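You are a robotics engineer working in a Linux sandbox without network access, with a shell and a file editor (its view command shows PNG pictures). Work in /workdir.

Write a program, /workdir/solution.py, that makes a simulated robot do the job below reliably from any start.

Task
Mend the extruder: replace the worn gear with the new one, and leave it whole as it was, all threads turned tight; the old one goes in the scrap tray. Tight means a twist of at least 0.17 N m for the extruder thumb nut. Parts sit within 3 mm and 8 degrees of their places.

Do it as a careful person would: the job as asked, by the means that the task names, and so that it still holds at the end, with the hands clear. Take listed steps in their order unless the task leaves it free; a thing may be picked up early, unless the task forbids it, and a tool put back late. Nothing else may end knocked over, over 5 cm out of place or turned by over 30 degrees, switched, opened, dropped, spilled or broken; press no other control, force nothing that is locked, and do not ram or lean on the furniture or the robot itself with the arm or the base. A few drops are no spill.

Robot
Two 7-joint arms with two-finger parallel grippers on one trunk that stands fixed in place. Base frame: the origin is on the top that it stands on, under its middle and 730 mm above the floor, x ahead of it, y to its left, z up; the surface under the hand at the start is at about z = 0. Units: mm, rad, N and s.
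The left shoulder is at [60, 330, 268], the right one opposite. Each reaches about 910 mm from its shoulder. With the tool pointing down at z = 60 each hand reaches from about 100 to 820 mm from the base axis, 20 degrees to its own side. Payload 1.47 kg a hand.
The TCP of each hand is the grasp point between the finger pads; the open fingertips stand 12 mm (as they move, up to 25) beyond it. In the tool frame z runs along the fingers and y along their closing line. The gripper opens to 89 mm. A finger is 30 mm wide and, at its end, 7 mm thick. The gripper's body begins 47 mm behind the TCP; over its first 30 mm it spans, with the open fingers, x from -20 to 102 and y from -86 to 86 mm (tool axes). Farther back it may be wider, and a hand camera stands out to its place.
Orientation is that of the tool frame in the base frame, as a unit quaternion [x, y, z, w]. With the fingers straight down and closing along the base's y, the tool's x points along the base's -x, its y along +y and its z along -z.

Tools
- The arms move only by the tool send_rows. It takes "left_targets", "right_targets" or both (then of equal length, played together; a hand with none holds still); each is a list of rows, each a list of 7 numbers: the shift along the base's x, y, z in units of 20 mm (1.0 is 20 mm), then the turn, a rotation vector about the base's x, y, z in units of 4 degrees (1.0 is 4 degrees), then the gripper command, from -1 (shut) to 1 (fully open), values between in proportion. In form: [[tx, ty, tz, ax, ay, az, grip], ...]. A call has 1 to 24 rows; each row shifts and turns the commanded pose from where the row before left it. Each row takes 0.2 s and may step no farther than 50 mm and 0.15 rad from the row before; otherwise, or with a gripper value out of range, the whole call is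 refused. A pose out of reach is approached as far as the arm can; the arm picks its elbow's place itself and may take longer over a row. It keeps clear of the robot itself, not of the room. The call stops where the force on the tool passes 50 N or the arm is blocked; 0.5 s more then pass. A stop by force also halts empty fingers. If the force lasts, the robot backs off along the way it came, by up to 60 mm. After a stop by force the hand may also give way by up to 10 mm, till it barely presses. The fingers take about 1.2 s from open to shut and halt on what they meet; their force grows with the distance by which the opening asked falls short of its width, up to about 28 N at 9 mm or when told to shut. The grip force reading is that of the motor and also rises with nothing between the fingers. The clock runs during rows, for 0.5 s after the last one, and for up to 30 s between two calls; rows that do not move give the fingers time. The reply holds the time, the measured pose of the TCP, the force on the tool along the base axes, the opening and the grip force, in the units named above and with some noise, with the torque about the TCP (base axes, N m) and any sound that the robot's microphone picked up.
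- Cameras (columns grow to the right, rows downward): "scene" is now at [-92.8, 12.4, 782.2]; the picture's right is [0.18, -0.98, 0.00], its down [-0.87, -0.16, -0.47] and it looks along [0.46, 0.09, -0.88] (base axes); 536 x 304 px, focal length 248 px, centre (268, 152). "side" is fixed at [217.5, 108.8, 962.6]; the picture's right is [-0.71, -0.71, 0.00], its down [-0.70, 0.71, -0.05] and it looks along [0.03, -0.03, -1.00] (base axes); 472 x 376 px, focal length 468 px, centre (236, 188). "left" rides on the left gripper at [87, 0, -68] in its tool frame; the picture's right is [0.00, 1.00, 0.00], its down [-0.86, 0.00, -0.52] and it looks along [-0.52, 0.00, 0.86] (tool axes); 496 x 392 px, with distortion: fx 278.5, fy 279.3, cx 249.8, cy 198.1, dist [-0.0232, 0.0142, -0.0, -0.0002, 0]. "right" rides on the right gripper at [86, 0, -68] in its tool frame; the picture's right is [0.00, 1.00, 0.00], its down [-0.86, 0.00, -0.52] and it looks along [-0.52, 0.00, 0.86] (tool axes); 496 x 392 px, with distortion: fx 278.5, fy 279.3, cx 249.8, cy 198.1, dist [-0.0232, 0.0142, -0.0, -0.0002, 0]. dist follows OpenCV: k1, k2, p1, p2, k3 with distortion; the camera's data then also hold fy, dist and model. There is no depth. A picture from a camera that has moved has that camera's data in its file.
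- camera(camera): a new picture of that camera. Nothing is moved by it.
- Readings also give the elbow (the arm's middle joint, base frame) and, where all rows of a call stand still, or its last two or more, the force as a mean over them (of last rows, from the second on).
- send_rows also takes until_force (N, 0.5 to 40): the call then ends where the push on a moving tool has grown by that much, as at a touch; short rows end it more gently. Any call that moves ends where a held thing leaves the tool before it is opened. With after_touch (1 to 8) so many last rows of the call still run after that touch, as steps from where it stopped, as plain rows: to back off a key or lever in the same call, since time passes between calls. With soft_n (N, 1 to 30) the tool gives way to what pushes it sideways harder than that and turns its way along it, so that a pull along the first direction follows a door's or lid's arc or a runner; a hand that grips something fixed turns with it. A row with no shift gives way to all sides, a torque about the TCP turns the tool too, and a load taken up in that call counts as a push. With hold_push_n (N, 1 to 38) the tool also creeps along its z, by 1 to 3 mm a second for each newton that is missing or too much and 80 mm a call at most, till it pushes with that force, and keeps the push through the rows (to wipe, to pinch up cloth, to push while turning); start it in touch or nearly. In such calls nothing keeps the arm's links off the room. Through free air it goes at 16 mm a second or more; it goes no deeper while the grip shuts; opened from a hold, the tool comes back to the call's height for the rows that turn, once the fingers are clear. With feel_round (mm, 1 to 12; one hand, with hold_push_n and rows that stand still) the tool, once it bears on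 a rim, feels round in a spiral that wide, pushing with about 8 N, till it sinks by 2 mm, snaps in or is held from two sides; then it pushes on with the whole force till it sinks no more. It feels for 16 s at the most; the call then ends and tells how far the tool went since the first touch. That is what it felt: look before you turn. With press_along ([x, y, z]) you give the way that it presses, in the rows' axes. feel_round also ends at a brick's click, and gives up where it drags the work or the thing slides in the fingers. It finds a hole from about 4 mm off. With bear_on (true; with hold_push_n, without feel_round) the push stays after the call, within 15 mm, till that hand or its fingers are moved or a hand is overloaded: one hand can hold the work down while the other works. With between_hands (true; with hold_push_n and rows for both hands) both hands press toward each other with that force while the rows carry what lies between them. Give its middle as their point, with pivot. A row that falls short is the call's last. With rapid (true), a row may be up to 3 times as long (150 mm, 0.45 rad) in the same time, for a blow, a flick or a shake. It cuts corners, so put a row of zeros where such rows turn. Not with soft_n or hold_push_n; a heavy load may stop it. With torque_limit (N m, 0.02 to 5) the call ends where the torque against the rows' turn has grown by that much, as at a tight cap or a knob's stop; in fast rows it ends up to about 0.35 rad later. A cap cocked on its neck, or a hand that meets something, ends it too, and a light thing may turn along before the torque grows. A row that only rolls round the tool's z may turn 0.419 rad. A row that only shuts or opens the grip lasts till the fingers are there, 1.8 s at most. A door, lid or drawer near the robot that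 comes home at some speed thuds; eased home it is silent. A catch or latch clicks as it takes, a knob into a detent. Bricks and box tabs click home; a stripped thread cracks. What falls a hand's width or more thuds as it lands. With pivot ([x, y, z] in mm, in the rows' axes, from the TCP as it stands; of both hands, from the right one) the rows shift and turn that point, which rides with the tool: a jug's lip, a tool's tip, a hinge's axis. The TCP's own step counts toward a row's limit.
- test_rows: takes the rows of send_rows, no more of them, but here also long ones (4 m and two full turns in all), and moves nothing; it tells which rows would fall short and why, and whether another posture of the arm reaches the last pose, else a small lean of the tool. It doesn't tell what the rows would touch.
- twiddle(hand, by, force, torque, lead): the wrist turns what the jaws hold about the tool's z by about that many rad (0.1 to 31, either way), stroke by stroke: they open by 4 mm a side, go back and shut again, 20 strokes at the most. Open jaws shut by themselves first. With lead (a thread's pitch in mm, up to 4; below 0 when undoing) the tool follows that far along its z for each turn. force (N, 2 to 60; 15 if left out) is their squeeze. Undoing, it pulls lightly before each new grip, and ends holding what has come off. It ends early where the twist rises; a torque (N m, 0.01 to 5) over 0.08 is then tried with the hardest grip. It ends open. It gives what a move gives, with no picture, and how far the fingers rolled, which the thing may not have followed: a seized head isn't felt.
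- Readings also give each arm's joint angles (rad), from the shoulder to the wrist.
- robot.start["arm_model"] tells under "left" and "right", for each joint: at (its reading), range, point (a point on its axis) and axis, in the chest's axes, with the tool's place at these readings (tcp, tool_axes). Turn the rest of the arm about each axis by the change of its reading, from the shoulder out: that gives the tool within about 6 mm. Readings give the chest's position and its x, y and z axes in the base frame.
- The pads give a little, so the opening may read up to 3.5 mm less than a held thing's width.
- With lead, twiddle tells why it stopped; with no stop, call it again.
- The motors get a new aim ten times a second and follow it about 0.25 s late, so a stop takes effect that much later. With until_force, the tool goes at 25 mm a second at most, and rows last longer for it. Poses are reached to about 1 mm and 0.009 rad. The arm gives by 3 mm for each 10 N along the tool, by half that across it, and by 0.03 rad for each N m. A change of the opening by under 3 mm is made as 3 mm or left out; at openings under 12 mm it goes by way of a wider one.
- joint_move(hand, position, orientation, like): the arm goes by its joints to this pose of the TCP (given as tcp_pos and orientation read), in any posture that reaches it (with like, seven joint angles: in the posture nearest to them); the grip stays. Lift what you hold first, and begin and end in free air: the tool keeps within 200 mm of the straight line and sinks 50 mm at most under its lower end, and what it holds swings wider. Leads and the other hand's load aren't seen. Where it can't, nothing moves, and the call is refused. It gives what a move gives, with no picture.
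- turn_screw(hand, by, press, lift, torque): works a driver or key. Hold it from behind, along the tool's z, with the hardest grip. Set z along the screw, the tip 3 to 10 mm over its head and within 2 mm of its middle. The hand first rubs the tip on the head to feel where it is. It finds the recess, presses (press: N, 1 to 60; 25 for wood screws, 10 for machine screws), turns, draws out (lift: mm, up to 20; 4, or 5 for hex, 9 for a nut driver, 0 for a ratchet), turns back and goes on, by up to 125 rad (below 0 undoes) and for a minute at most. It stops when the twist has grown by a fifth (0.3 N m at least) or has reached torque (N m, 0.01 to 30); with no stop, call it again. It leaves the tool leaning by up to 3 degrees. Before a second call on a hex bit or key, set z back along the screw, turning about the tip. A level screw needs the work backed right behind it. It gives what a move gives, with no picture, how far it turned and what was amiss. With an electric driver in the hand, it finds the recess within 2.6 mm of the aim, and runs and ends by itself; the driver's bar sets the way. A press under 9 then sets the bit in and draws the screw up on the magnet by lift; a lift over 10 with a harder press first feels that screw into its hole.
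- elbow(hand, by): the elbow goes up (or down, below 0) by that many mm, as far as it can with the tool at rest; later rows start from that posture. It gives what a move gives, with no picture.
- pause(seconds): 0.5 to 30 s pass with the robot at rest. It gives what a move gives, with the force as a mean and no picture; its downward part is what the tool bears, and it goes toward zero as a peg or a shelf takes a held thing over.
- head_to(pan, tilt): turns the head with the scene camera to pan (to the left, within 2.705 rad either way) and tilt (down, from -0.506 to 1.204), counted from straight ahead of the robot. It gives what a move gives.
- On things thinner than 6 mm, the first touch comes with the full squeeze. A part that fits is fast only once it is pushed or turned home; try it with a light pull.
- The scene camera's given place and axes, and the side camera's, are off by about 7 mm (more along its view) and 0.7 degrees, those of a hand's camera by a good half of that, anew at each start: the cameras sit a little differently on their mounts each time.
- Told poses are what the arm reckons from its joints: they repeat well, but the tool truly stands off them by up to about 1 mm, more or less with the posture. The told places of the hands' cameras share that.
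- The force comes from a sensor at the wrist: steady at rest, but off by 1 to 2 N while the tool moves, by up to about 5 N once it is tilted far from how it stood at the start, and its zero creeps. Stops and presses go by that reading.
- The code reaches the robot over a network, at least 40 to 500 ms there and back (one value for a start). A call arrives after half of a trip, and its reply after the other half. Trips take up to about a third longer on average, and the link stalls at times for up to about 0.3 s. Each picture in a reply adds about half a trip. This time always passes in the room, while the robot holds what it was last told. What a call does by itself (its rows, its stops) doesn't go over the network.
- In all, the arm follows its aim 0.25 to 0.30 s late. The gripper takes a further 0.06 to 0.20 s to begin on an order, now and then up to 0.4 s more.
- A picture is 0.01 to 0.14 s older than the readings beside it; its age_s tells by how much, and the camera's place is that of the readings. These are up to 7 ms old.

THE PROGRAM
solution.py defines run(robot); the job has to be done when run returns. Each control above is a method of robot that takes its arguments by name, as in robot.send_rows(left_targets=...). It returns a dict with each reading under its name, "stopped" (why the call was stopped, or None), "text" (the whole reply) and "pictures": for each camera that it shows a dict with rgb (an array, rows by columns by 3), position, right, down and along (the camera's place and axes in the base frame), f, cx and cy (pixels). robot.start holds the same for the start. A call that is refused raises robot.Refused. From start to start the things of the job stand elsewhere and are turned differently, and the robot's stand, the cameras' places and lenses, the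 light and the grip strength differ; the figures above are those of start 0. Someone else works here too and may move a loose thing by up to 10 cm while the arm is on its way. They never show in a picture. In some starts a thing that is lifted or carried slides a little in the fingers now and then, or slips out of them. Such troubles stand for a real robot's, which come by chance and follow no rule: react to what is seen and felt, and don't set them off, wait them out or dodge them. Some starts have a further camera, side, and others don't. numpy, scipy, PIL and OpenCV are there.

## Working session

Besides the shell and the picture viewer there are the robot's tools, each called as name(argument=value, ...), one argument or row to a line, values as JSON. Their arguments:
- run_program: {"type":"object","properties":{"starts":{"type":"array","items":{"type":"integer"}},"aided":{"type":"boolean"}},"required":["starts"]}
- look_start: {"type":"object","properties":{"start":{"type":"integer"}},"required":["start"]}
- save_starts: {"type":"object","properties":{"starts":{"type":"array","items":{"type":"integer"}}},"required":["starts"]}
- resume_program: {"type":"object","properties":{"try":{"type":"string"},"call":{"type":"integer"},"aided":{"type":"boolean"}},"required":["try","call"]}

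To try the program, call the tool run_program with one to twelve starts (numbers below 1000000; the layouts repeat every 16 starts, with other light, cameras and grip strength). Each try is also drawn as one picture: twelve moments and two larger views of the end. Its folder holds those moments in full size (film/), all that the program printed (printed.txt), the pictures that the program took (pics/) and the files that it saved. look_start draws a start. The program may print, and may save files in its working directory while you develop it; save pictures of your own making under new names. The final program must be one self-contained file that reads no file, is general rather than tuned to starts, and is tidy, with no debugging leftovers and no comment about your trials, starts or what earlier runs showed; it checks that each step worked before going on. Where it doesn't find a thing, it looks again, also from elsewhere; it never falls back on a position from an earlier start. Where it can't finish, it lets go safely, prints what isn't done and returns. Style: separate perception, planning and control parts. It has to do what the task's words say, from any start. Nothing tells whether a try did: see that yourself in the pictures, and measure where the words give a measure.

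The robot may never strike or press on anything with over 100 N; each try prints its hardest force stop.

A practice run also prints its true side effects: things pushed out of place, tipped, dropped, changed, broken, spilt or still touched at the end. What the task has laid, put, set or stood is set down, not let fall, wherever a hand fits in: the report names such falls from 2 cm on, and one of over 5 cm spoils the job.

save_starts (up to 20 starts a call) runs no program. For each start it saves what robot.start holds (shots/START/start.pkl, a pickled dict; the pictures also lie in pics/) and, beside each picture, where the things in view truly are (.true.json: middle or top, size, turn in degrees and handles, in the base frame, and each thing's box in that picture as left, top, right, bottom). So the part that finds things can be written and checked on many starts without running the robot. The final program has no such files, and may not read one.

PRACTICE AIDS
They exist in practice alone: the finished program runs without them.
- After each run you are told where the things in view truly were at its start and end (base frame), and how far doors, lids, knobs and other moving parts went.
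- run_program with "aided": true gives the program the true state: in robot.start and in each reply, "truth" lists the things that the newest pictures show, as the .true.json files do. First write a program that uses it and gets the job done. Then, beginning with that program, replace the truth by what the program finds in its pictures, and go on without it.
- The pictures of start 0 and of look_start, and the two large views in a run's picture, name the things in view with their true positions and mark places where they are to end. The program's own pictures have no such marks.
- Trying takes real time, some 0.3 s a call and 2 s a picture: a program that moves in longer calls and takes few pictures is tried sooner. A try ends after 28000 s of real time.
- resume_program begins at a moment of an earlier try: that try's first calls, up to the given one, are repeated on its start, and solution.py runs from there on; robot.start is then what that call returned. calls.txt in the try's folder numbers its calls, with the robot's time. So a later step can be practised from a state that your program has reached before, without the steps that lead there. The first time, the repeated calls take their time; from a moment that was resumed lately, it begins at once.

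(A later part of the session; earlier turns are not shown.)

```bash
cd /workdir; cat src/f_arm.py src/g_scout.py
```

```text
# ======================================================================================
# Control: one arm
# ======================================================================================

class Setback(Exception):
    """A step went wrong in a way that another try may mend."""


class NoWay(Setback):
    """None of the poses in question can be reached."""


class Arm:
    """Moves one hand along poses. aim is the pose last commanded, and tool the one measured."""

    def __init__(self, robot, side, least_span):
        self.robot, self.side, self.least_span = robot, side, least_span
        self.partner, self.sounds = None, ''
        self.read(robot.start)
        self.aim, self.asked = self.tool, self.opening
        model = robot.start['arm_model'][side]
        self.shoulder = np.add(robot.start['chest position'], model['point'][0])
        self.sense = -np.sign(self.tool.axes[:, 2] @ model['axis'][-1])
        self.shunned, self.chosen, self.bumps = [], None, []

    def read(self, reply):
        place, quaternion, self.force, self.torque, self.joints, self.elbow = (
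            np.array(reply[f'{self.side}_{name}'])
            for name in ('tcp_pos', 'orientation', 'wrist_force', 'ft_torque', 'joint angles', 'elbow'))
        self.tool, self.opening = Pose(place, Rotation.from_quat(quaternion).as_matrix()), reply[f'{self.side}_width']
        self.stopped, self.text = reply['stopped'] or '', reply['text']
        self.sounds += ' '.join(re.findall(r'heard: .*', self.text))

    @property
    def wound(self):
        """How far the wrist stands from its middle, anticlockwise as seen from above."""
        return self.sense * np.degrees(self.joints[-1])

    def rows(self, poses):
        """The rows that lead through the poses, in whole tenths of a millimetre, and where they end."""
        rows, last = [], self.aim
        for pose in poses:
            shift = np.round(pose.place - last.place, 1)
            spin = Rotation.from_matrix(pose.axes @ last.axes.T).as_rotvec(degrees=True)
            rows.append([float(v) for v in (*(shift / 20.), *(spin / 4.), np.clip(self.asked / 44.5 - 1., -1., 1.))])
            last = Pose(last.place + shift, pose.axes)
        return {f'{self.side}_targets': rows}, last

    def reach(self, poses):
        """How many of the poses the arm would get to, one after the other."""
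        short = re.search(r'fall short: rows? (\d+)', self.robot.test_rows(**self.rows(poses)[0])['text'])
        return int(short.group(1)) - 1 if short else len(poses)

    def send(self, poses, **options):
        """Plays the poses as rows; false if the arm stopped or fell short."""
        for first in range(0, len(poses), 24):
            rows, end = self.rows(poses[first:first + 24])
            self.read(self.robot.send_rows(**rows, **options))
            if "lies on the row's line" in self.text:
                way = unit(end.place - self.aim.place)
                self.aim = Pose(self.aim.place + way * (way @ (self.tool.place - self.aim.place)), end.axes)
                return False
            if self.stopped or 'out of reach' in self.text or 'hold_push_n' in options:
                self.aim = self.tool
                return False
            self.aim = end
        return True

    def way(self, poses, stride):
        legs = zip((self.aim, *poses), poses)
        return [pose for a, b in legs if a.differs(b) > 0.05 for pose in steps(a, b, stride)]

    def move(self, *poses, stride=45., **options):
        return self.send(self.way(poses, stride), **options)

    def halted(self):
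        return Setback(f'the {self.side} hand was stopped on its way ({self.stopped or "out of reach"})')

    def go(self, *poses, stride=45., **options):
        """A move that nothing ought to stop."""
        if not self.move(*poses, stride=stride, **options):
            raise self.halted()

    def follow(self, route, stride):
        """Goes along a route; if the arm meets something, it notes the place and goes back the way it came."""
        way = self.way(route, stride)
        if not self.send(way):
            setback = self.halted()
            if re.search('blocked|force', self.stopped):
                self.bumps.append(self.tool)
                got = np.argmin([pose.differs(self.tool) for pose in way])
                self.move(*map(overhead, way[:got][::-1]), stride=20.)
            raise setback

    def straighten(self):
        """With the hand upright in free air, brings the elbow back up if it has swung out or wound round."""
        if self.tool.tilt < 170. or self.tool.place[2] < CARRY - 5.:
            return
        here, ahead = self.aim, bearing(self.tool.place - self.shoulder)
        if abs((self.elbow - self.shoulder) @ heading(ahead + 90.)) > 110.:
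            self.read(self.robot.elbow(hand=self.side, by=300.))
            self.aim = self.tool
        if abs(self.joints[2]) > 1.5 and self.move(overhead(here, ABOVE_ALL + 30.), stride=20.):
            with suppress(self.robot.Refused):
                self.read(self.robot.joint_move(
                    hand=self.side, position=self.tool.place.tolist(),
                    orientation=Rotation.from_matrix(self.tool.axes).as_quat().tolist(),
                    like=[float(np.radians(ahead)), 0., 0., 2., 0., 1.2, float(self.joints[-1])]))
                self.aim = self.tool
        self.move(here, stride=20.)

    def true_to(self, goal):
        """The aim that makes up for how far sideways the tool now hangs off its aim."""
        return goal.shifted(((self.aim.place - self.tool.place) * [1., 1., 0.]).clip(-1.5, 1.5))

    def grip(self, opening):
        self.asked = opening
        self.send([self.aim])

    def roll(self, angle, rate=23.6, rise=0., **options):
        """Rolls anticlockwise as seen from above; returns how far the hand turned, and whether it got through."""
        wound, yaw = self.wound, hand_yaw(self.tool)
        shares = np.linspace(0., 1., int(abs(angle) / rate) + 2)[1:]
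        through = self.send([self.aim.spun(-share * angle).raised(share * rise) for share in shares], **options)
        roughly = self.wound - wound
        return roughly + wrap(hand_yaw(self.tool) - yaw - roughly), through

    def roll_limits(self):
        """How far the wrist can be wound either way with the hand at this place."""
        limits = []
        for way in (-1., 1.):
            room = max(155. - way * self.wound, 0.)
            poses = rolls(self.aim, way * room, 15.)
            reached = self.reach(poses)
            limits.append(self.wound + way * room * (1. if reached == len(poses) else max(reached - 1, 0) / len(poses)))
        return limits

    def wound_at(self, goal):
        """How the wrist would be wound at the goal."""
        turned = hand_yaw(goal) - hand_yaw(self.aim)
        return wrap(self.wound + turned - swing(self.shoulder, self.aim.place, goal.place))

    def travel(self, scene, options, stop=overhead):
        """Takes the cheapest pose that the arm can reach, goes as far as stop(pose), and returns the pose."""
        def cost(option):
            wound = self.wound_at(option[1])
            return (option[0] + 0.03 * abs(wound - self.wound) + max(abs(wound) - 125., 0.) + self.dislike(option[1])
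                    + strain(option[1], self.opening, self.shoulder, self.least_span))

        for _, goal in sorted(options, key=cost)[:40]:
            twist = self.wound_at(stop(goal)) - self.wound
            for route in routes(scene, self.aim, stop(goal), twist, self.opening, self.shoulder, self.partner.tool):
                reached = self.reach([*route, goal])
                if reached > len(route):
                    self.chosen = goal
                    self.follow(route, 15. if overreach(goal, self.opening) > 25. else 45.)
                    self.straighten()
                    if self.tool.differs(self.aim) > 2.5:
                        self.aim = self.tool
                        self.go(route[-1])
                    return goal
                if reached >= len(route) - 1:
                    break
        raise NoWay(f'the {self.side} hand finds no clear way to its goal')

    def shun(self):
        """Makes the goal last chosen less likely to be chosen again."""
        self.shunned += [] if self.chosen is None else [self.chosen]

    def dislike(self, goal):
        """What a goal costs for being like one that was shunned, or near a place where the arm met something."""
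        turns = [abs(wrap(hand_yaw(goal) - hand_yaw(pose))) for pose in self.shunned]
        repeats = [goal.differs(pose) < 20. for pose in self.shunned]
        nearness = [max(120. - apart(goal.outer(WRIST), bump.outer(WRIST)), 0.) for bump in self.bumps]
        return 6. * sum(angle < 25. for angle in turns) + 40. * sum(repeats) + 3. * sum(nearness)

    def bear_down(self, force):
        """From a touch, sinks in small steps until the hand pushes that hard; the push then stays."""
        zero = self.force[2]
        for _ in range(16):
            self.go(self.aim.raised(-0.7))
            if self.force[2] - zero > force:
                return
        raise Setback(f'the {self.side} hand finds nothing firm to bear on')

    def pull(self, most, zero):
        """Draws upwards in small steps; true once that goes freely, false if it takes more than most."""
        start, load = self.tool, 0.
        for _ in range(30):
            self.go(self.aim.raised(np.clip(0.25 * (most - load), 0.6, 2.5)))
            load, risen = zero - self.force[2], self.tool.place[2] - start.place[2]
            if risen > 2.5 and load < min(most, 4.):
                return True
            if load > most or risen > 5.:
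                break
        self.go(self.aim.at_height(start.place[2]), stride=1.5)
        return False
# ======================================================================================
# Control: looking for things with the working hand's camera
# ======================================================================================

WORK_AREA = (GRID[..., 0] > 70.) & within((60., -330.), 710.) & (outwards(GRID) < FARTHEST + 40.)


class Scout:
    """Takes the camera to where it sees a thing, and enters what it finds in the scene."""

    def __init__(self, robot, scene, hand):
        self.robot, self.scene, self.hand = robot, scene, hand
        self.to_tool = told_pose(robot.start['pictures'][hand.side]).inner(hand.tool.place)

    def look(self):
        """The camera's place is reckoned from the TCP, so that all its errors turn with the hand."""
        hand = self.hand
        picture = self.robot.camera(camera=hand.side)['pictures'][hand.side]
        place = hand.tool.place - told_pose(picture).axes @ self.to_tool
        return View({**picture, 'position': place}, hand.tool, hand.opening, self.scene.correction)

    def views_of(self, point, height, count):
        """Yields views of a point from different sides, as far as the arm gets there."""
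        used = []
        for _ in range(count):
            options = viewing_poses(self.scene, point, height, self.hand.opening, used)
            try:
                used.append(self.hand.travel(self.scene, options))
            except NoWay:
                return
            yield self.look()

    def outlooks(self, near, first):
        """Yields wide views: those at hand, of a likely place, from the head, and at last of all the table."""
        yield from first
        if near is not None:
            yield from self.views_of(near * [1., 1., 0.], 260., 2)
        yield View(self.robot.camera(camera='scene')['pictures']['scene'])
        for point in ((340., -60.), (340., 220.), (180., 80.), (200., -200.)):
            yield from self.views_of(np.array([*point, 0.]), ABOVE_ALL, 2)
        yield View(self.robot.camera(camera='scene')['pictures']['scene'])

    def search(self, name, spot, examine, near=None, first=()):
        """Examines the places that spot finds in one wide view after another, nearest first, until one is it."""
        tried = []
        for view in self.outlooks(near, first):
            places = [patch.place for patch in spot(view)]
            for place in sorted(places, key=partial(apart, (0., 0.) if near is None else near)):
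                if all(apart(place, other) > 25. for other in tried):
                    tried.append(place)
                    if examine(place):
                        return
        raise Setback(f'the {name} is nowhere to be seen')

    def find_extruder(self, near=None, first=()):
        def examine(place):
            return any(self.scene.find_extruder(view, place) for view in self.views_of(place, ABOVE_ALL, 2))

        self.search('extruder', lambda view: scan(view, 'blue', BASE.top, 130., 100., WORK_AREA), examine, near, first)

    def spot_tray(self, near, height=250.):
        return any(self.scene.find_tray(view, near) for view in self.views_of(near, height, 2))

    def find_tray(self, near=None, first=()):
        def spot(view):
            solids = self.scene.solids(view.tool, [TRAY])
            return scan(view, 'red', 24., TRAY.length, TRAY.width, WORK_AREA, solids)

        self.search('scrap tray', spot, self.spot_tray, near, first)

    def find_part(self, part, first=()):
        """Finds a lost part, starting where it was last; the new gear is first sought near the tray."""
        scene = self.scene
        near = (scene.tray if part.pose is None else part.pose).place
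        self.hand.go(overhead(self.hand.aim), stride=20.)
        self.hand.grip(89.)
        if part.pose is not None and apart(near, scene.extruder.place) < 80. and self.seen_seated(part):
            return
        allowed = WORK_AREA & (scene.ground.to_clutter > -20.)
        self.search(part.name, lambda view: scene.sightings(part, view, allowed),
                    lambda place: scene.identify(part, list(self.views_of(place, CARRY, 2)), place), near, first)

    def seen_seated(self, part):
        """Looks from here and from two sides whether a part is on its seat, and notes how high it stands."""
        for view in chain([self.look()], self.views_of(self.scene.extruder.outer(part.seat.place), CARRY, 2)):
            rise = self.scene.rise_of(part, view) if self.scene.track_extruder(view) else None
            if rise is not None:
                part.state, part.rise = SEATED, rise
                return True
        return False

    def watch_extruder(self):
        """Makes sure from here that the extruder is still where it was, and returns the view."""
        view = self.look()
        if not self.scene.track_extruder(view):
            self.find_extruder(self.scene.extruder.place)
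            raise Setback('the extruder was not where it had been')
        return view

    def visit_tray(self):
        """Goes over the tray, wherever it is by now."""
        if not self.spot_tray(self.scene.tray.place, 170.):
            self.find_tray(self.scene.tray.place)

    def watch_tray(self):
        if not self.scene.track_tray(self.look(), self.scene.tray):
            raise Setback('the scrap tray was not where it had been')

    def seen_in_tray(self, part):
        scene = self.scene
        self.visit_tray()
        views = chain([self.look()], self.views_of(scene.tray.place, 220., 2))
        return any(scene.track_tray(view, scene.tray) and scene.lies_in_tray(part, view) for view in views)

    def watch(self, part):
        if part.state == SEATED:
            self.watch_extruder()
        elif not self.scene.track_loose(part, self.look()):
            part.state = LOST
            raise Setback(f'the {part.name} was not where it had been')

    def survey(self):
        """Finds the extruder, calibrates the camera on it, maps the table, and finds the tray and the new gear."""
        scene = self.scene
        overview = View(self.robot.start['pictures']['scene'])
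        self.find_extruder(first=[overview])
        wide = list(self.views_of(scene.extruder.place, ABOVE_ALL, 3))
        for view in wide:
            scene.ground.add(view, scene.solids())
        close = list(self.views_of(scene.extruder.place + 70. * UP, 165., 4))
        if len(close) < 3 or not scene.calibrate(close):
            raise Setback('the close views of the extruder do not agree')
        for view in wide:
            view.camera = view.told @ scene.correction
        self.find_tray(first=[*wide, overview])
        wide.insert(0, self.look())
        scene.ground = Ground()
        for view in wide:
            scene.ground.add(view, scene.solids())
        self.find_part(scene.new, [*wide, overview])
```

```bash
cd /workdir; cat src/h_fitter.py src/i_job.py; cat dev/wrap.py dev/lg.sh
```

```text
# ======================================================================================
# Control: handling the parts
# ======================================================================================

TOUCH = 4.
LIGHT_PULL = 4.5
TIGHT, TIGHT_ENOUGH = 0.24, 0.185


class Fitter:
    """The right hand handles the parts; the left one waits aside, or holds the extruder down."""

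    def __init__(self, robot):
        self.scene = Scene()
        self.hand, self.helper = Arm(robot, 'right', least_span=350.), Arm(robot, 'left', least_span=200.)
        self.hand.partner, self.helper.partner = self.helper, self.hand
        self.scout = Scout(robot, self.scene, self.hand)
        self.unloaded = self.span = 0.

    # ---- taking and leaving

    def approach(self, part, plan, watch, hover):
        """Comes to hover over the best pose of a plan, planning afresh after each look; returns that pose."""
        hand, scene = self.hand, self.scene
        room = 12. if part.state == LOOSE else 4.
        goal = hand.travel(scene, with_risk(scene, plan(scene, part), hand.opening, scene.solids(without=[part]), room))
        for height, stride in ((hover + 5., 20.), (hover, 2.5)):
            watch(part)
            planned, goal = goal, min((pose for _, pose in plan(scene, part)), key=goal.differs)
            if goal.differs(planned) > 20.:
                raise Setback(f'the {part.name} needs another grasp than was planned')
            hand.go(hand.true_to(goal.raised(height)), stride=stride)
        return goal

    def lower(self, goal, beyond=0., force=TOUCH, stride=2.5):
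        """Lowers the hand until it touches or is that far beyond the goal; returns how far over the goal it is."""
        self.hand.move(self.hand.true_to(goal.raised(-beyond)), stride=stride, until_force=force)
        return self.hand.tool.place[2] - goal.place[2]

    def grips(self, part):
        """Whether the part is between the fingers; if it isn't, it counts as lost."""
        there = self.hand.opening > self.span - 5. and 'left the tool' not in self.hand.stopped
        if not there:
            part.state, part.pose = LOST, self.scene.pose_of(part, self.hand.tool)
        return there

    def check_grip(self, part):
        if not self.grips(part):
            raise Setback(f'the {part.name} is not between the fingers')

    def shut_on(self, part):
        self.unloaded = self.hand.force[2]
        self.hand.grip(0.)
        self.check_grip(part)
        if self.hand.opening > self.span + 5.:
            raise Setback(f'the fingers met something wider than the {part.name}')

    def grasp(self, part):
        """Shuts the fingers on a part where it sits or lies, and returns its pose in the tool's frame."""
        self.hand.grip(open_width(part))
        hover = part.shape.height / 2 - part.tips + (14. if part.state == LOOSE else 8.)
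        goal = self.approach(part, grasp_poses, self.scout.watch, hover)
        self.lower(goal.raised(4.))
        if self.lower(goal) > 3.:
            raise Setback(f'the fingers met something beside the {part.name}')
        in_hand = self.hand.tool.inverse() @ self.scene.pose_of(part)
        self.span = part.shape.height if abs(in_hand.axes[1, 2]) > 0.8 else part.shape.width
        self.shut_on(part)
        return Pose(in_hand.place * [1., 0., 1.], in_hand.axes)

    def lift(self, part, in_hand):
        part.state, part.pose, part.outline = HELD, in_hand, None
        self.scene.fit_held(part, self.scout.look())
        self.hand.go(overhead(self.hand.aim), stride=12.)
        self.check_grip(part)

    def take(self, part):
        """Gets a part into the hand, from wherever it is."""
        if part.state == LOST:
            self.scout.find_part(part)
        if part.state != HELD:
            in_hand = self.grasp(part)
            if part.state == SEATED:
                (self.unscrew if part.shape is NUT else self.draw_off)(part)
            self.lift(part, in_hand)

    def set_down(self, part, goal):
        """Lowers the held part towards the goal until it rests, and lets go."""
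        hand = self.hand
        height = self.lower(goal, 12., 3.)
        self.check_grip(part)
        if not -11. < height < 14.:
            raise Setback(f'the {part.name} did not come to rest where it should')
        pose = hand.tool @ part.pose
        if pose.tilt < 35.:
            pose = upright(pose.place, pose.yaw).at_height(lowest(part, goal @ part.pose) + part.shape.height / 2)
        hand.grip(open_width(part))
        part.state, part.pose = LOOSE, pose
        hand.go(hand.aim.raised(35.), stride=10.)

    def park(self, part):
        """Sets the held part down on a free spot, upright if possible, and looks how it lies."""
        hand, scene = self.hand, self.scene
        spots = free_spots(scene, part, (hand.shoulder, self.helper.shoulder))
        goal = hand.travel(scene, set_down_poses(scene, part, spots, True))
        hand.go(goal.raised(22.), stride=30.)
        self.set_down(part, goal)
        if not scene.track_loose(part, self.scout.look()):
            part.state = LOST
            self.scout.find_part(part)

    def withdraw(self):
        """Raises the hand, having let go of anything but a part that it is known to carry."""
        hand = self.hand
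        if not any(part.state == HELD and self.grips(part) for part in self.scene.parts) and hand.asked == 0.:
            hand.grip(hand.opening + 12.)
        hand.move(overhead(hand.aim), stride=12.)
        hand.straighten()

    # ---- the left hand

    def rest_helper(self):
        helper = self.helper
        if helper.tool.place[2] < CARRY:
            helper.move(helper.aim.raised(8.), backed_off(helper.aim), stride=10.)
        rest = hand_pose([*(helper.shoulder[:2] + [240., 270.]), ABOVE_ALL + 10.], -90.)
        helper.travel(self.scene, [(0., rest), (10., rest.spun(-45.))])

    def hold_down(self):
        """The left hand comes in from the side and bears on the extruder's base."""
        helper, scene = self.helper, self.scene
        helper.grip(0.)
        working_hand = mounted(hand_pieces(round(self.hand.opening)), self.hand.tool)
        goal = helper.travel(scene, holding_poses(scene, helper.shoulder, working_hand), backed_off)
        helper.go(goal.raised(8.), stride=5., until_force=8.)
        helper.move(helper.true_to(goal.raised(-8.)), stride=2., until_force=TOUCH)
        if abs(helper.tool.place[2] - goal.place[2]) > 5.:
            raise Setback("the left hand did not meet the extruder's base")
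        helper.bear_down(20.)

    # ---- undoing and fastening

    def draw_off(self, part):
        """Pulls a part loose; unless it comes easily, the left hand holds the extruder down."""
        if not self.hand.pull(LIGHT_PULL, self.unloaded):
            try:
                self.hold_down()
                if not self.hand.pull(40., self.unloaded):
                    raise Setback(f'the {part.name} does not come off')
            finally:
                self.rest_helper()
        self.check_grip(part)

    def roll_limits(self):
        limits = self.hand.roll_limits()
        if limits[1] - limits[0] < 60.:
            raise Setback('the hand has no room to turn the nut')
        return limits

    def turn_nut(self, nut, angle, limits, rate=23.6, **guard):
        """Turns a nut along its thread, gripping it anew at the wrist's limit; false if the guard stops it."""
        hand, way = self.hand, np.sign(angle)
        fresh, end = limits if way > 0 else limits[::-1]
        while way * angle > 0.1:
            if way * (end - hand.wound) < min(way * angle, 15.):
                hand.grip(nut.shape.width + 9.)
                hand.roll(fresh - hand.wound)
                self.shut_on(nut)
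            stroke = way * min(way * angle, way * (end - hand.wound))
            climb = np.diff(np.clip([nut.rise, nut.rise + stroke / 360. * PITCH], 0., THREAD))[0]
            turned, through = hand.roll(stroke, rate, climb, **guard)
            self.check_grip(nut)
            angle, nut.rise = angle - stroke, nut.rise + turned / 360. * PITCH
            if not through and 'torque' not in hand.stopped:
                raise Setback(f'the hand could not turn the {nut.name}')
            if not through:
                return False
        return True

    def unscrew(self, nut):
        limits = self.roll_limits()
        self.turn_nut(nut, 30., limits, rate=5.)
        self.turn_nut(nut, max(THREAD - nut.rise, 0.) / PITCH * 360. + 120., limits)
        for _ in range(8):
            nut.rise = THREAD
            if self.hand.pull(LIGHT_PULL, self.unloaded):
                return
            self.turn_nut(nut, 240., limits)
        raise Setback(f'the {nut.name} does not come off its stud')

    def tighten(self, nut, limits):
        """Turns on degree by degree; true if the twist shows that the nut is tight."""
        most = 0.
        for count in range(36):
            self.turn_nut(nut, -1., limits)
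            most = max(most, self.hand.torque[2])
            if most >= TIGHT or (count >= 7 and most < 0.07):
                break
        return most >= TIGHT_ENOUGH

    def screw_on(self, nut):
        """Runs the nut down its thread, slowly where it is due to seat, and tightens it."""
        limits = self.roll_limits()
        self.hand.go(self.hand.aim.raised(-1.2))
        for _ in range(10):
            left = nut.rise / PITCH * 360.
            angle, rate = (left - 50., 23.6) if left > 80. else (120., 3.) if left > -40. else (240., 8.)
            if not self.turn_nut(nut, -angle, limits, rate, torque_limit=0.12) and self.tighten(nut, limits):
                return
        raise Setback(f'the {nut.name} does not get tight')

    def snapped(self):
        return 'snap' in self.hand.sounds or not self.hand.pull(3.5, self.unloaded)

    def press(self, touch, force):
        """Pushes down from a touch with up to that force, and eases off again."""
        self.lower(touch, 0.7 * force, force, 1.5)
        self.hand.go(self.hand.aim.at_height(self.hand.tool.place[2]), stride=5.)

    def snap_on(self, spinner):
        """Pushes the spinner home in the grip, or else harder with the fingertips on top of it."""
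        hand, resting = self.hand, self.hand.aim
        self.press(resting, 30.)
        if self.snapped():
            return
        self.lower(resting, 3.)
        self.withdraw()
        hand.grip(0.)
        top = resting.raised(spinner.shape.height / 2 - spinner.tips)
        hand.go(top.raised(6.), stride=12.)
        self.press(top, 40.)
        self.withdraw()
        self.grasp(spinner)
        if not self.snapped():
            self.lower(hand.aim, 8.)
            raise Setback('the spinner does not snap on')

    # ---- fitting

    def watch_hold(self, part):
        """Looks at the extruder and at the part in the hand, which is taken anew if it has slid."""
        view = self.scout.watch_extruder()
        self.check_grip(part)
        if self.scene.has_slid(part, view):
            self.park(part)
            raise Setback(f'the {part.name} slid in the fingers')

    def offer(self, part):
        """Brings the held part down over its shaft or stud until it rests, feeling for the bore if it catches."""
        hand = self.hand
        entry = SHAFT_TOP + part.shape.height / 2 - part.seat.place[2]
        goal = self.approach(part, seating_poses, self.watch_hold, entry + 4.).raised(part.rest)
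        height = self.lower(goal, 6.)
        self.check_grip(part)
        if height > 3.:
            hand.send([hand.aim] * 3, hold_push_n=8., feel_round=4.)
            height = self.lower(hand.aim.at_height(goal.place[2]), 6.)
            self.check_grip(part)
        if not -5. < height <= 3.:
            raise Setback(f'the {part.name} does not go down on its seat')
        part.state, part.rise = SEATED, part.rest

    def take_squarely(self, part):
        """Takes a loose part, setting it down and taking it anew until it sits right in the fingers."""
        for _ in range(5):
            self.take(part)
            if part.outline is not None and held_squarely(part):
                return
            self.hand.shun()
            self.park(part)
        raise Setback(f'the {part.name} cannot be got upright into the hand')

    # ---- the steps of the job; each goes on from wherever an earlier try of it has left things

    def prepare(self):
        for arm in (self.helper, self.hand):
            arm.go(overhead(arm.aim, ABOVE_ALL))
        self.rest_helper()
        self.scout.survey()

    def stand_up(self, part):
        """Stands a loose part up if it lies, while the table still has the most room for that."""
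        for _ in range(4):
            if part.state == LOOSE and part.pose.tilt < 8.:
                return
            self.remove(part)
        raise Setback(f'the {part.name} does not stand up')

    def remove(self, part):
        self.take(part)
        self.park(part)

    def scrapped(self, part):
        """Looks whether a part that is out of the hand lies in the tray; if it doesn't, it counts as lost."""
        if part.state in (SEATED, HELD):
            return False
        part.state = LOST
        return self.scout.seen_in_tray(part)

    def scrap(self, part):
        if self.scrapped(part):
            return
        self.take(part)
        self.scout.visit_tray()
        self.set_down(part, self.approach(part, scrapping_poses, lambda _: self.scout.watch_tray(), 28.))
        if not self.scrapped(part):
            raise Setback(f'the {part.name} is not in the tray')

    def install(self, part):
        self.hand.sounds = ''
        if part.state == LOST:
            self.scout.find_part(part)
        if part.state == SEATED:
            self.grasp(part)
        else:
            self.take_squarely(part)
            self.offer(part)
        if part.shape is NUT:
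            self.screw_on(part)
        elif part.shape is SPINNER:
            self.snap_on(part)
        else:
            self.lower(self.hand.aim, 5., 6., 1.5)
        part.rise = 0.
        self.withdraw()
        if not self.scout.seen_seated(part):
            part.state, part.pose = LOST, self.scene.pose_of(part)
            raise Setback(f'the {part.name} is not to be seen on its seat')
        if part.rise > 3.:
            self.take(part)
            raise Setback(f'the {part.name} stood too high')
        part.rise = 0.

    def stand_clear(self):
        """Sets down what the hand still holds, and raises the hand."""
        self.withdraw()
        for part in self.scene.parts:
            if part.state == HELD:
                self.park(part)
        self.hand.go(overhead(self.hand.aim, 260.))
# ======================================================================================
# The job
# ======================================================================================

TRIES = 10


def persist(fitter, step):
    """Tries a step until it works, choosing differently after each setback; false if it never does."""
    for arm in (fitter.hand, fitter.helper):
        arm.shunned, arm.chosen = [], None
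    for attempt in range(TRIES):
        try:
            if attempt:
                fitter.withdraw()
            step()
            return True
        except (Setback, ValueError, fitter.hand.robot.Refused) as setback:
            print(f'Setback: {setback}.')
            fitter.hand.shun()
            fitter.helper.shun()
    return False


def run(robot):
    fitter = Fitter(robot)
    scene = fitter.scene
    to_do = [('find the extruder, the tray and the new gear', fitter.prepare),
             ('have the new gear standing ready', partial(fitter.stand_up, scene.new)),
             *[(f'take off the {part.name}', partial(fitter.remove, part))
               for part in (scene.spinner, *scene.nuts, scene.cover)],
             ('put the worn gear in the scrap tray', partial(fitter.scrap, scene.worn)),
             *[(f'fit the {part.name}', partial(fitter.install, part))
               for part in (scene.new, scene.cover, *scene.nuts, scene.spinner)],
             ('see that the worn gear is still in the tray', partial(fitter.scrap, scene.worn))]
    while to_do and persist(fitter, to_do[0][1]):
        print(f'Done: {to_do.pop(0)[0]}.')
    persist(fitter, fitter.stand_clear)
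    print('Not done: ' + '; '.join(name for name, _ in to_do) + '.' if to_do else 'The extruder is mended.')
# ---- dev only ----
import builtins as _b, pickle as _pk, traceback as _tb, time as _time
np.set_printoptions(suppress=True, precision=1, linewidth=220)
_f = open('log.txt', 'w'); _S = []; _G = dict(t=0., n=0, truth=None, depth=0, call=0)
def _log(*a):
    _b.print('%4d %6.1f' % (_G['call'], _G['t']), *[' '.join(str(x).split()) for x in a], file=_f); _f.flush()
def print(*a): _log('##', *a); _b.print('%.0f' % _G['t'], *a) if not str(a[0]).startswith('Done') else None
def _P(p): return 'None' if p is None else '%s y%.1f t%.1f' % (p.place, p.yaw, p.tilt)
def _true(name, near):
    name = name.replace(' 1', '').replace(' 2', '')
    T = [t for t in _G['truth'] or [] if name in t['name']]
    if not T: return ''
    t = min(T, key=lambda t: apart(t['centre'], near))
    return 'TRUE %s y%.0f t%s' % (np.array(t['centre']), t['yaw'], t['tilt'])
class _Robot:
    def __init__(s, r): s.r = r; s.start = r.start; s.Refused = r.Refused
    def __getattr__(s, name):
        def call(**kw):
            _G['call'] += 1
            try: o = getattr(s.r, name)(**kw)
            except s.Refused as e: _log('REFUSED', name, e); raise
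            _G['t'] = o.get('time', _G['t'])
            if o.get('truth') is not None: _G['truth'] = o['truth']
            skip = ('time', 'left_', 'right_', 'chest', 'head pan', 'left joints', 'right joints', 'truth')
            extra = ' | '.join(l for l in o['text'].split('\n') if not l.startswith(skip))
            extra = extra.replace("the commanded pose now lies on the row's line, as far along as the tool got", '').replace('the force on the tool changed by as much as was asked', 'touch').replace(' (right hand)', '')[:300]
            if name == 'send_rows':
                h = 'left' if 'left_targets' in kw else 'right'; R = np.array(kw[h + '_targets'])
                tool = Pose(o[h + '_tcp_pos'], Rotation.from_quat(o[h + '_orientation']).as_matrix())
                _log('  >', h[0], len(R), R[:, :3].sum(0) * 20, 'r%.0f' % (R[:, 5].sum() * 4), {k[:5]: v for k, v in kw.items() if 'targets' not in k} or '', '=', tool.place, 'y%.0f l%.1f' % (hand_yaw(tool), 180 - tool.tilt),
                     'q%.0f' % np.degrees(o[h + '_joint angles'][-1]), 'F', np.array(o[h + '_wrist_force']), 'T%.2f' % o[h + '_ft_torque'][2], 'w%.1f' % o[h + '_width'], extra)
                if h == 'left': _log('  R', np.array(o['right_tcp_pos']), np.array(o['right_wrist_force']))
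            elif name in ('elbow', 'joint_move'): _log('  !', name, kw['hand'], np.degrees(o[kw['hand'] + '_joint angles']).round(), extra)
            elif name == 'test_rows':
                if 'short' in extra: _log('  ?', extra[:170])
            elif name == 'camera':
                pic = dict(o['pictures'][kw['camera']]); pic['rgb'] = cv2.imencode('.png', pic['rgb'])[1]
                _S.append(dict(call=_G['call'], pic=pic, truth=o.get('truth'), cam=kw['camera']))
            return o
        return call
def _hook(cls, name, after=None, before=None):
    old = getattr(cls, name)
    def new(self, *a, **k):
        if before: before(self, *a, **k)
        r = old(self, *a, **k)
        if after: after(self, r, *a, **k)
        return r
    setattr(cls, name, new)
def _state(sc):
    D = lambda p: None if p is None else (p.place, p.axes)
    return dict(extruder=D(sc.extruder), tray=D(sc.tray), correction=D(sc.correction), parts=[(p.state, p.rise, D(p.pose), D(p.outline)) for p in sc.parts])
def _looked(s, v):
    _S[-1].update(tool=(v.tool.place, v.tool.axes), width=s.hand.opening, state=_state(s.scene)); _log('  look', len(_S) - 1)
_hook(Scout, 'look', _looked)
_oldfit = fit
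def fit(*a, **k):
    r = _oldfit(*a, **k); _G['fit'] = r; return r
_F = lambda r: '%.2f/%d' % (r.support, r.count)
def _ext(s, r, *a): _log('  ext', r, _F(_G['fit']) if 'fit' in _G else '', _P(s.extruder), _true('motor', (0, 0)))
for _n in ('track_extruder', 'find_extruder'): _hook(Scene, _n, _ext)
_hook(Scene, 'calibrate', lambda s, r, *a: (_ext(s, r), _log('  CAL', s.correction.place, Rotation.from_matrix(s.correction.axes).as_rotvec(degrees=True))))
_hook(Scene, 'lies_in_tray', lambda s, r, p, v: _log('  in tray', r, _P(p.pose), _true(p.name, s.tray.place)))
_hook(Scene, 'track_tray', lambda s, r, *a: _log('  tray', r, _F(_G['fit']), _P(s.tray), _true('scrap tray', (0, 0))))
_hook(Scene, 'fit_part', lambda s, r, *a, **k: _G.update(part=r))
_hook(Scene, 'track_loose', lambda s, r, p, v: _log('  loose', p.name, r, _F(_G['part']), _P(p.pose), _true(p.name, p.pose.place)))
_hook(Scene, 'identify', lambda s, r, p, v, near: _log('  identify', p.name, near, r, _P(p.pose), _true(p.name, near)))
_hook(Scene, 'fit_level', lambda s, r, p, v, g: p.state == HELD and _log('  level', p.name, _F(r), _P(FLIP @ v.tool.inverse() @ r.pose)))
_hook(Scene, 'held_outline', lambda s, r, p, v, g: _log('  outline', p.name, _F(_G['part']), _P(r and FLIP @ r), 'change', r and _P(g.inverse() @ r), _true(p.name, v.tool.place)))
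_hook(Scene, 'rise_of', lambda s, r, p, v: _log('  rise', p.name, r and round(r, 1), _F(_G['part']), _true(p.name, s.extruder.outer(p.seat.place))))
_hook(Scene, 'sightings', lambda s, r, p, *a: _log('  sightings', p.name, [q.place[:2].astype(int).tolist() for q in r]))
for _n in ('grasp', 'set_down', 'offer', 'unscrew', 'screw_on', 'snap_on', 'draw_off', 'tighten'):
    _hook(Fitter, _n, before=lambda s, p, *a, _n=_n: _log('*', _n, p.name, p.state, 'rise %.2f' % p.rise, _true(p.name, s.hand.tool.place)))
_hook(Fitter, 'hold_down', before=lambda s: _log('* hold_down'))
_hook(Fitter, 'lower', lambda s, r, *a: _log('  height %.1f' % r, 'off', (s.hand.tool.place - a[0].place)[:2]))
_hook(Arm, 'roll_limits', lambda s, r: _log('  limits', np.array(r)))
_hook(Arm, 'travel', lambda s, r, sc, opts, *a: _log('  travel', s.side[0], r.place, 'y%.0f l%.0f' % (hand_yaw(r), 180 - r.tilt), 'cost %.0f' % [c for c, p in opts if p is r][0], '+%.0f' % strain(r, s.opening, s.shoulder, s.least_span), 'of', len(opts), 'q', np.degrees(s.joints[:3]).round(), 'sw %.0f' % ((s.elbow - s.shoulder) @ heading(bearing(s.tool.place - s.shoulder) + 90.))))
_hook(Fitter, '__init__', lambda s, r, *a: _G.update(fitter=s))
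_run = run
def run(robot):
    t0 = _time.process_time()
    try: _run(_Robot(robot))
    except BaseException: _log(_tb.format_exc()[-1500:]); _b.print(_tb.format_exc()[-900:])
    finally:
        g = _G['fitter'].scene.ground
        _pk.dump(dict(shots=_S, ground=[np.packbits(m) for m in (g.seen, g.bare, g.wood)]), open('views.pkl', 'wb'))
        _b.print('cpu %.0f calls %d pics %d' % (_time.process_time() - t0, _G['call'], len(_S)))
#!/bin/bash
# usage: lg.sh run from_call to_call [grep -v pattern]
awk -v a=$2 -v b=$3 '$1>=a && $1<=b && $3!="?" && $3!="look"' /workdir/runs/$1/log.txt | grep -v "${4:-look [0-9]}" | sed -e 's/; the commanded pose[^|]*//; s/stops so far: [0-9]*, the hardest at [0-9]* N//; s/ r-\?0 / /; s/stopped in row/stop/; s/\. / /g; s/\.\]/]/g; s/\[ /[/g; s/  */ /g; s/thumb //' | cut -c1-${W:-150}
```

```bash
cd /workdir; grep '##' runs/016_start46/log.txt | head -20; W=230 dev/lg.sh 016_start46 0 90 | head -70; awk '$3=="?"' runs/016_start46/log.txt | head -12 | cut -c1-200
```

```text
 101   53.1 ## Setback: the close views of the extruder do not agree.
 102   55.0 ## Setback: the right hand was stopped on its way (out of reach).
 103   55.9 ## Setback: the right hand was stopped on its way (out of reach).
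 104   56.7 ## Setback: the right hand was stopped on its way (out of reach).
 105   57.5 ## Setback: the right hand was stopped on its way (out of reach).
 106   58.4 ## Setback: the right hand was stopped on its way (out of reach).
 107   59.2 ## Setback: the right hand was stopped on its way (out of reach).
 108   60.0 ## Setback: the right hand was stopped on its way (out of reach).
 109   60.9 ## Setback: the right hand was stopped on its way (out of reach).
 110   61.7 ## Setback: the right hand was stopped on its way (out of reach).
 111   62.5 ## Setback: the right hand was stopped on its way (out of reach).
 112   63.3 ## Setback: the right hand was stopped on its way (out of reach).
 113   64.2 ## Setback: the right hand was stopped on its way (out of reach).
 114   65.0 ## Setback: the right hand was stopped on its way (out of reach).
 115   65.8 ## Setback: the right hand was stopped on its way (out of reach).
 116   66.7 ## Setback: the right hand was stopped on its way (out of reach).
 117   67.5 ## Setback: the right hand was stopped on its way (out of reach).
 118   68.3 ## Setback: the right hand was stopped on its way (out of reach).
 119   69.2 ## Setback: the right hand was stopped on its way (out of reach).
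 120   70.0 ## Setback: the right hand was stopped on its way (out of reach).
 2 2.8 > l 10 [-63.8 129.3 -4.6] r-90 = [299.9 600.1 330 ] y-90 l0.3 q41 F [0.3 -0.2 0 ] T0.00 w88.8 
 2 2.8 R [463 -23.1 362.6] [0.1 -0.1 0 ]
 2 2.8 travel l [299.8 600 330 ] y-90 l0 cost 0 +0 of 2 q [-50 -23 1] sw -3
 15 7.1 > r 10 [-331.7 141.5 -42.7] r30 = [132.9 117.6 320.1] y30 l0.1 q-131 F [-0.4 0.1 0.2] T0.00 w88.8 
 15 7.1 travel r [131.3 118.4 320 ] y30 l0 cost 0 +0 of 35 q [48 -6 30] sw 14
 16 7.1 ext True 0.99/191 [186.8 135.4 0 ] y-139.0 t0.0 TRUE [188 143 50] y-139 t0
 36 13.4 > r 12 [123.5 17 0 ] r-210 = [256.9 134 320.3] y-180 l0.2 q69 F [-0.1 -0.3 -0.2] T-0.01 w88.8 
 37 14.3 > r 1 [-2.1 1.4 -0.3] = [255 136.3 320.2] y-180 l0.5 q69 F [-0.2 -0.2 -0.1] T0.00 w88.8 
 37 14.3 travel r [254.8 135.4 320 ] y-180 l0 cost 40 +0 of 34 q [49 5 20] sw -8
 52 19.4 > r 12 [-126.8 -34 0 ] r210 = [127.7 101.6 319.6] y30 l0.2 q-131 F [-0.1 -0.1 -0.3] T-0.02 w88.8 
 52 19.4 travel r [128 101.4 320 ] y30 l0 cost 52 +0 of 34 q [65 -8 15] sw 10
 75 28.6 > r 23 [92.8 92.9 0 ] r-150 = [220.8 194.5 319.8] y-120 l0.4 q19 F [-0.2 -0.3 0 ] T0.00 w88.8 
 75 28.6 travel r [220.8 194.3 320 ] y-120 l0 cost 87 +6 of 34 q [45 16 34] sw -33
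 80 33.9 > r 17 [-34 -58.9 -155 ] = [186.8 135.2 165 ] y-120 l0.3 q19 F [-0.5 -0.1 0 ] T0.00 w88.8 
 80 33.9 travel r [186.8 135.4 165 ] y-120 l0 cost 0 +0 of 36 q [43 8 33] sw -20
 85 39.6 > r 22 [0 -0 0] r150 = [186.9 135.5 165.2] y30 l0.3 q-134 F [-0.3 -0.2 0.3] T-0.01 w88.8 
 85 39.6 travel r [186.8 135.4 165 ] y30 l0 cost 12 +0 of 36 q [63 7 12] sw -7
 90 45.7 > r 24 [43.8 -66.9 10 ] r-250 = [230.6 69.4 175.3] y-220 l0.4 q104 F [0 0.1 -0.1] T-0.01 w88.8 
   3    2.8 ? right hand would fall short: row 2, 3, 4, 5, 6 (row 2: the arm would meet the other arm; short by 39.0 mm and 0.087 rad; no clear posture reaches the last pose from here;
   4    2.8 ? right hand would fall short: row 4, 5, 6 (row 4: the arm would meet the other arm; short by 19.0 mm and 0.035 rad; no clear posture reaches the last pose from here; it do
   5    2.8 ? right hand would fall short: row 4, 5, 6 (row 4: the arm would meet the other arm; short by 18.0 mm and 0.035 rad; no clear posture reaches the last pose from here; it do
   6    2.8 ? right hand would fall short: row 2, 3, 4, 5, 6 (row 2: the arm would meet the other arm; short by 39.0 mm and 0.087 rad; no clear posture reaches the last pose from here;
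   7    2.8 ? right hand would fall short: row 4, 5, 6 (row 4: the arm would meet the other arm; short by 19.0 mm and 0.035 rad; no clear posture reaches the last pose from here; it do
   8    2.8 ? right hand would fall short: row 4, 5, 6 (row 4: the arm would meet the other arm; short by 18.0 mm and 0.035 rad; no clear posture reaches the last pose from here; it do
   9    2.8 ? right hand would fall short: row 2, 3, 4, 5, 6 (row 2: the arm would meet the other arm; short by 58.0 mm and 0.122 rad; no clear posture reaches the last pose from here)
  10    2.8 ? right hand would fall short: row 4, 5, 6 (row 4: the arm would meet the other arm; short by 62.0 mm and 0.122 rad; no clear posture reaches the last pose from here)
  11    2.8 ? right hand would fall short: row 2, 3, 4, 5, 6 (row 2: the arm would meet the other arm; short by 58.0 mm and 0.122 rad; no clear posture reaches the last pose from here)
  12    2.8 ? right hand would fall short: row 4, 5, 6 (row 4: the arm would meet the other arm; short by 62.0 mm and 0.122 rad; no clear posture reaches the last pose from here)
  13    2.8 ? right hand would fall short: row 3, 4, 5, 6 (row 3: the arm would meet the other arm; short by 0.0 mm and 0.07 rad; no clear posture reaches the last pose from here; it d
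  17    7.1 ? right hand would fall short: row 2, 3, 4, 5, 6 (row 2: the arm would meet the other arm; short by 21.0 mm and 0.035 rad; no clear posture reaches the last pose from here;
```

```bash
cd /workdir; grep '##' runs/016_start39/log.txt | head -40
```

```text
  44   38.0 ## Done: find the extruder, the tray and the new gear.
  76   78.0 ## Done: have the new gear standing ready.
 119  137.9 ## Done: take off the spinner.
 173  227.6 ## Done: take off the thumb nut 1.
 231  327.1 ## Done: take off the thumb nut 2.
 254  350.5 ## Done: take off the cover.
 285  380.4 ## Done: put the worn gear in the scrap tray.
 308  408.8 ## Done: fit the new gear.
 332  434.1 ## Done: fit the cover.
 336  437.6 ## Setback: the thumb nut 1 was not where it had been.
 382  484.3 ## Setback: the thumb nut 1 was not where it had been.
 430  529.8 ## Setback: the thumb nut 1 is nowhere to be seen.
 474  574.5 ## Setback: the thumb nut 1 is nowhere to be seen.
 516  615.7 ## Setback: the thumb nut 1 is nowhere to be seen.
 521  628.4 ## Setback: the right hand was stopped on its way (stopped in row 19 (right hand): the arm was blocked (forearm on something outside); the commanded pose is now the measured one).
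 569  672.7 ## Setback: the thumb nut 1 is nowhere to be seen.
 620  724.2 ## Setback: the thumb nut 1 is nowhere to be seen.
 673  777.7 ## Setback: the thumb nut 1 is nowhere to be seen.
 723  824.7 ## Setback: the thumb nut 1 is nowhere to be seen.
 723  824.7 ## Not done: fit the thumb nut 1; fit the thumb nut 2; fit the spinner; see that the worn gear is still in the tray.
```

```bash
cd /workdir; W=260 dev/lg.sh 016_start46 90 106 | head -30; awk '$3=="?" && $1>88' runs/016_start46/log.txt | head -12 | cut -c1-200; ls runs/016_start46 runs/016_start46/film; sed -n 1,5p runs/016_start46/calls.txt | cut -c1-250
```

```text
 90 45.7 > r 24 [43.8 -66.9 10 ] r-250 = [230.6 69.4 175.3] y-220 l0.4 q104 F [0 0.1 -0.1] T-0.01 w88.8 
 91 46.8 > r 2 [-43.8 66.9 -10 ] r10 = [187.1 135.1 164.8] y-210 l0.2 q112 F [-0.6 -0.3 0 ] T0.00 w88.8 
 91 46.8 travel r [186.8 135.4 165 ] y-210 l0 cost 20 +0 of 36 q [27 10 50] sw -36
 100 53.1 > r 22 [0 -0 0] r180 = [187.4 136 165.2] y-30 l0.4 q-73 F [-0.2 0.2 0 ] T-0.01 w88.8 
 100 53.1 travel r [186.8 135.4 165 ] y-30 l0 cost 32 +0 of 36 q [53 7 22] sw -13
 101 53.1 ext False 0.39/2113 [186.8 135.4 0 ] y-139.0 t0.0 TRUE [188 143 50] y-139 t0
 101 53.1 CAL [0 0 0] [0 0 0]
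 101 53.1 ## Setback: the close views of the extruder do not agree.
 102 55.0 > r 4 [0 0 155] = [187.2 135.1 241.8] y-30 l0.3 q-75 F [-0.2 -0.3 -0.2] T-0.01 w88.8 right hand out of reach, approached as far as the arm can: row 3 (row 3: the arm would meet the other arm; short by 39.0 mm and 0.0 rad)
 102 55.0 ## Setback: the right hand was stopped on its way (out of reach).
 103 55.9 > r 2 [0 0 78.2] = [187.5 135.1 241.3] y-30 l0.2 q-75 F [-0.2 -0.2 -0.1] T-0.01 w88.8 right hand out of reach, approached as far as the arm can: row 1 (row 1: the arm would meet the other arm; short by 39.0 mm and 0.0 rad)
 103 55.9 ## Setback: the right hand was stopped on its way (out of reach).
 104 56.7 > r 2 [0 0 78.7] = [187.5 135 241.3] y-30 l0.2 q-75 F [-0.4 -0.2 -0.3] T-0.01 w88.8 right hand out of reach, approached as far as the arm can: row 1 (row 1: the arm would meet the other arm; short by 39.0 mm and 0.0 rad)
 104 56.7 ## Setback: the right hand was stopped on its way (out of reach).
 105 57.5 > r 2 [0 0 78.7] = [187.5 135 241.3] y-30 l0.2 q-75 F [-0.3 -0.2 -0.1] T-0.02 w88.8 right hand out of reach, approached as far as the arm can: row 1 (row 1: the arm would meet the other arm; short by 39.0 mm and 0.0 rad)
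 105 57.5 ## Setback: the right hand was stopped on its way (out of reach).
 106 58.4 > r 2 [0 0 78.7] = [187.5 135 241.3] y-30 l0.2 q-75 F [-0.2 -0.1 -0.1] T-0.01 w88.8 right hand out of reach, approached as far as the arm can: row 1 (row 1: the arm would meet the other arm; short by 39.0 mm and 0.0 rad)
 106 58.4 ## Setback: the right hand was stopped on its way (out of reach).
  93   46.8 ? right hand would fall short: row 4, 5, 6, 7 (row 4: the arm would meet the other arm; short by 0.0 mm and 0.454 rad; no clear posture reaches the last pose from here; it
  94   46.8 ? right hand would fall short: row 4, 5, 6, 7 (row 4: the arm would meet the other arm; short by 0.0 mm and 0.454 rad; no clear posture reaches the last pose from here; it
  95   46.8 ? right hand would fall short: row 5, 6, 7 (row 5: the arm would meet the other arm; short by 9.0 mm and 0.017 rad; no clear posture reaches the last pose from here; it doe
  96   46.8 ? right hand would fall short: row 6, 7 (row 6: the arm would meet the other arm; short by 149.0 mm and 0.0 rad; no clear posture reaches the last pose from here; it does w
  97   46.8 ? right hand would fall short: row 4, 5, 6, 7 (row 4: the arm would meet the other arm; short by 0.0 mm and 0.96 rad; another posture of the arm reaches the last pose)
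  98   46.8 ? right hand would fall short: row 4, 5, 6, 7 (row 4: the arm would meet the other arm; short by 0.0 mm and 0.96 rad; another posture of the arm reaches the last pose)
runs/016_start46:
calls.txt
film
film.png
log.txt
pics
printed.txt
solution.py
views.pkl

runs/016_start46/film:
00_0s.png
01_7s.png
02_13s.png
03_19s.png
04_29s.png
05_34s.png
06_46s.png
07_53s.png
08_58s.png
09_64s.png
10_70s.png
11_70s.png
1 0.1 s test_rows
2 2.8 s send_rows
3 3.1 s test_rows
4 3.2 s test_rows
5 3.4 s test_rows
```

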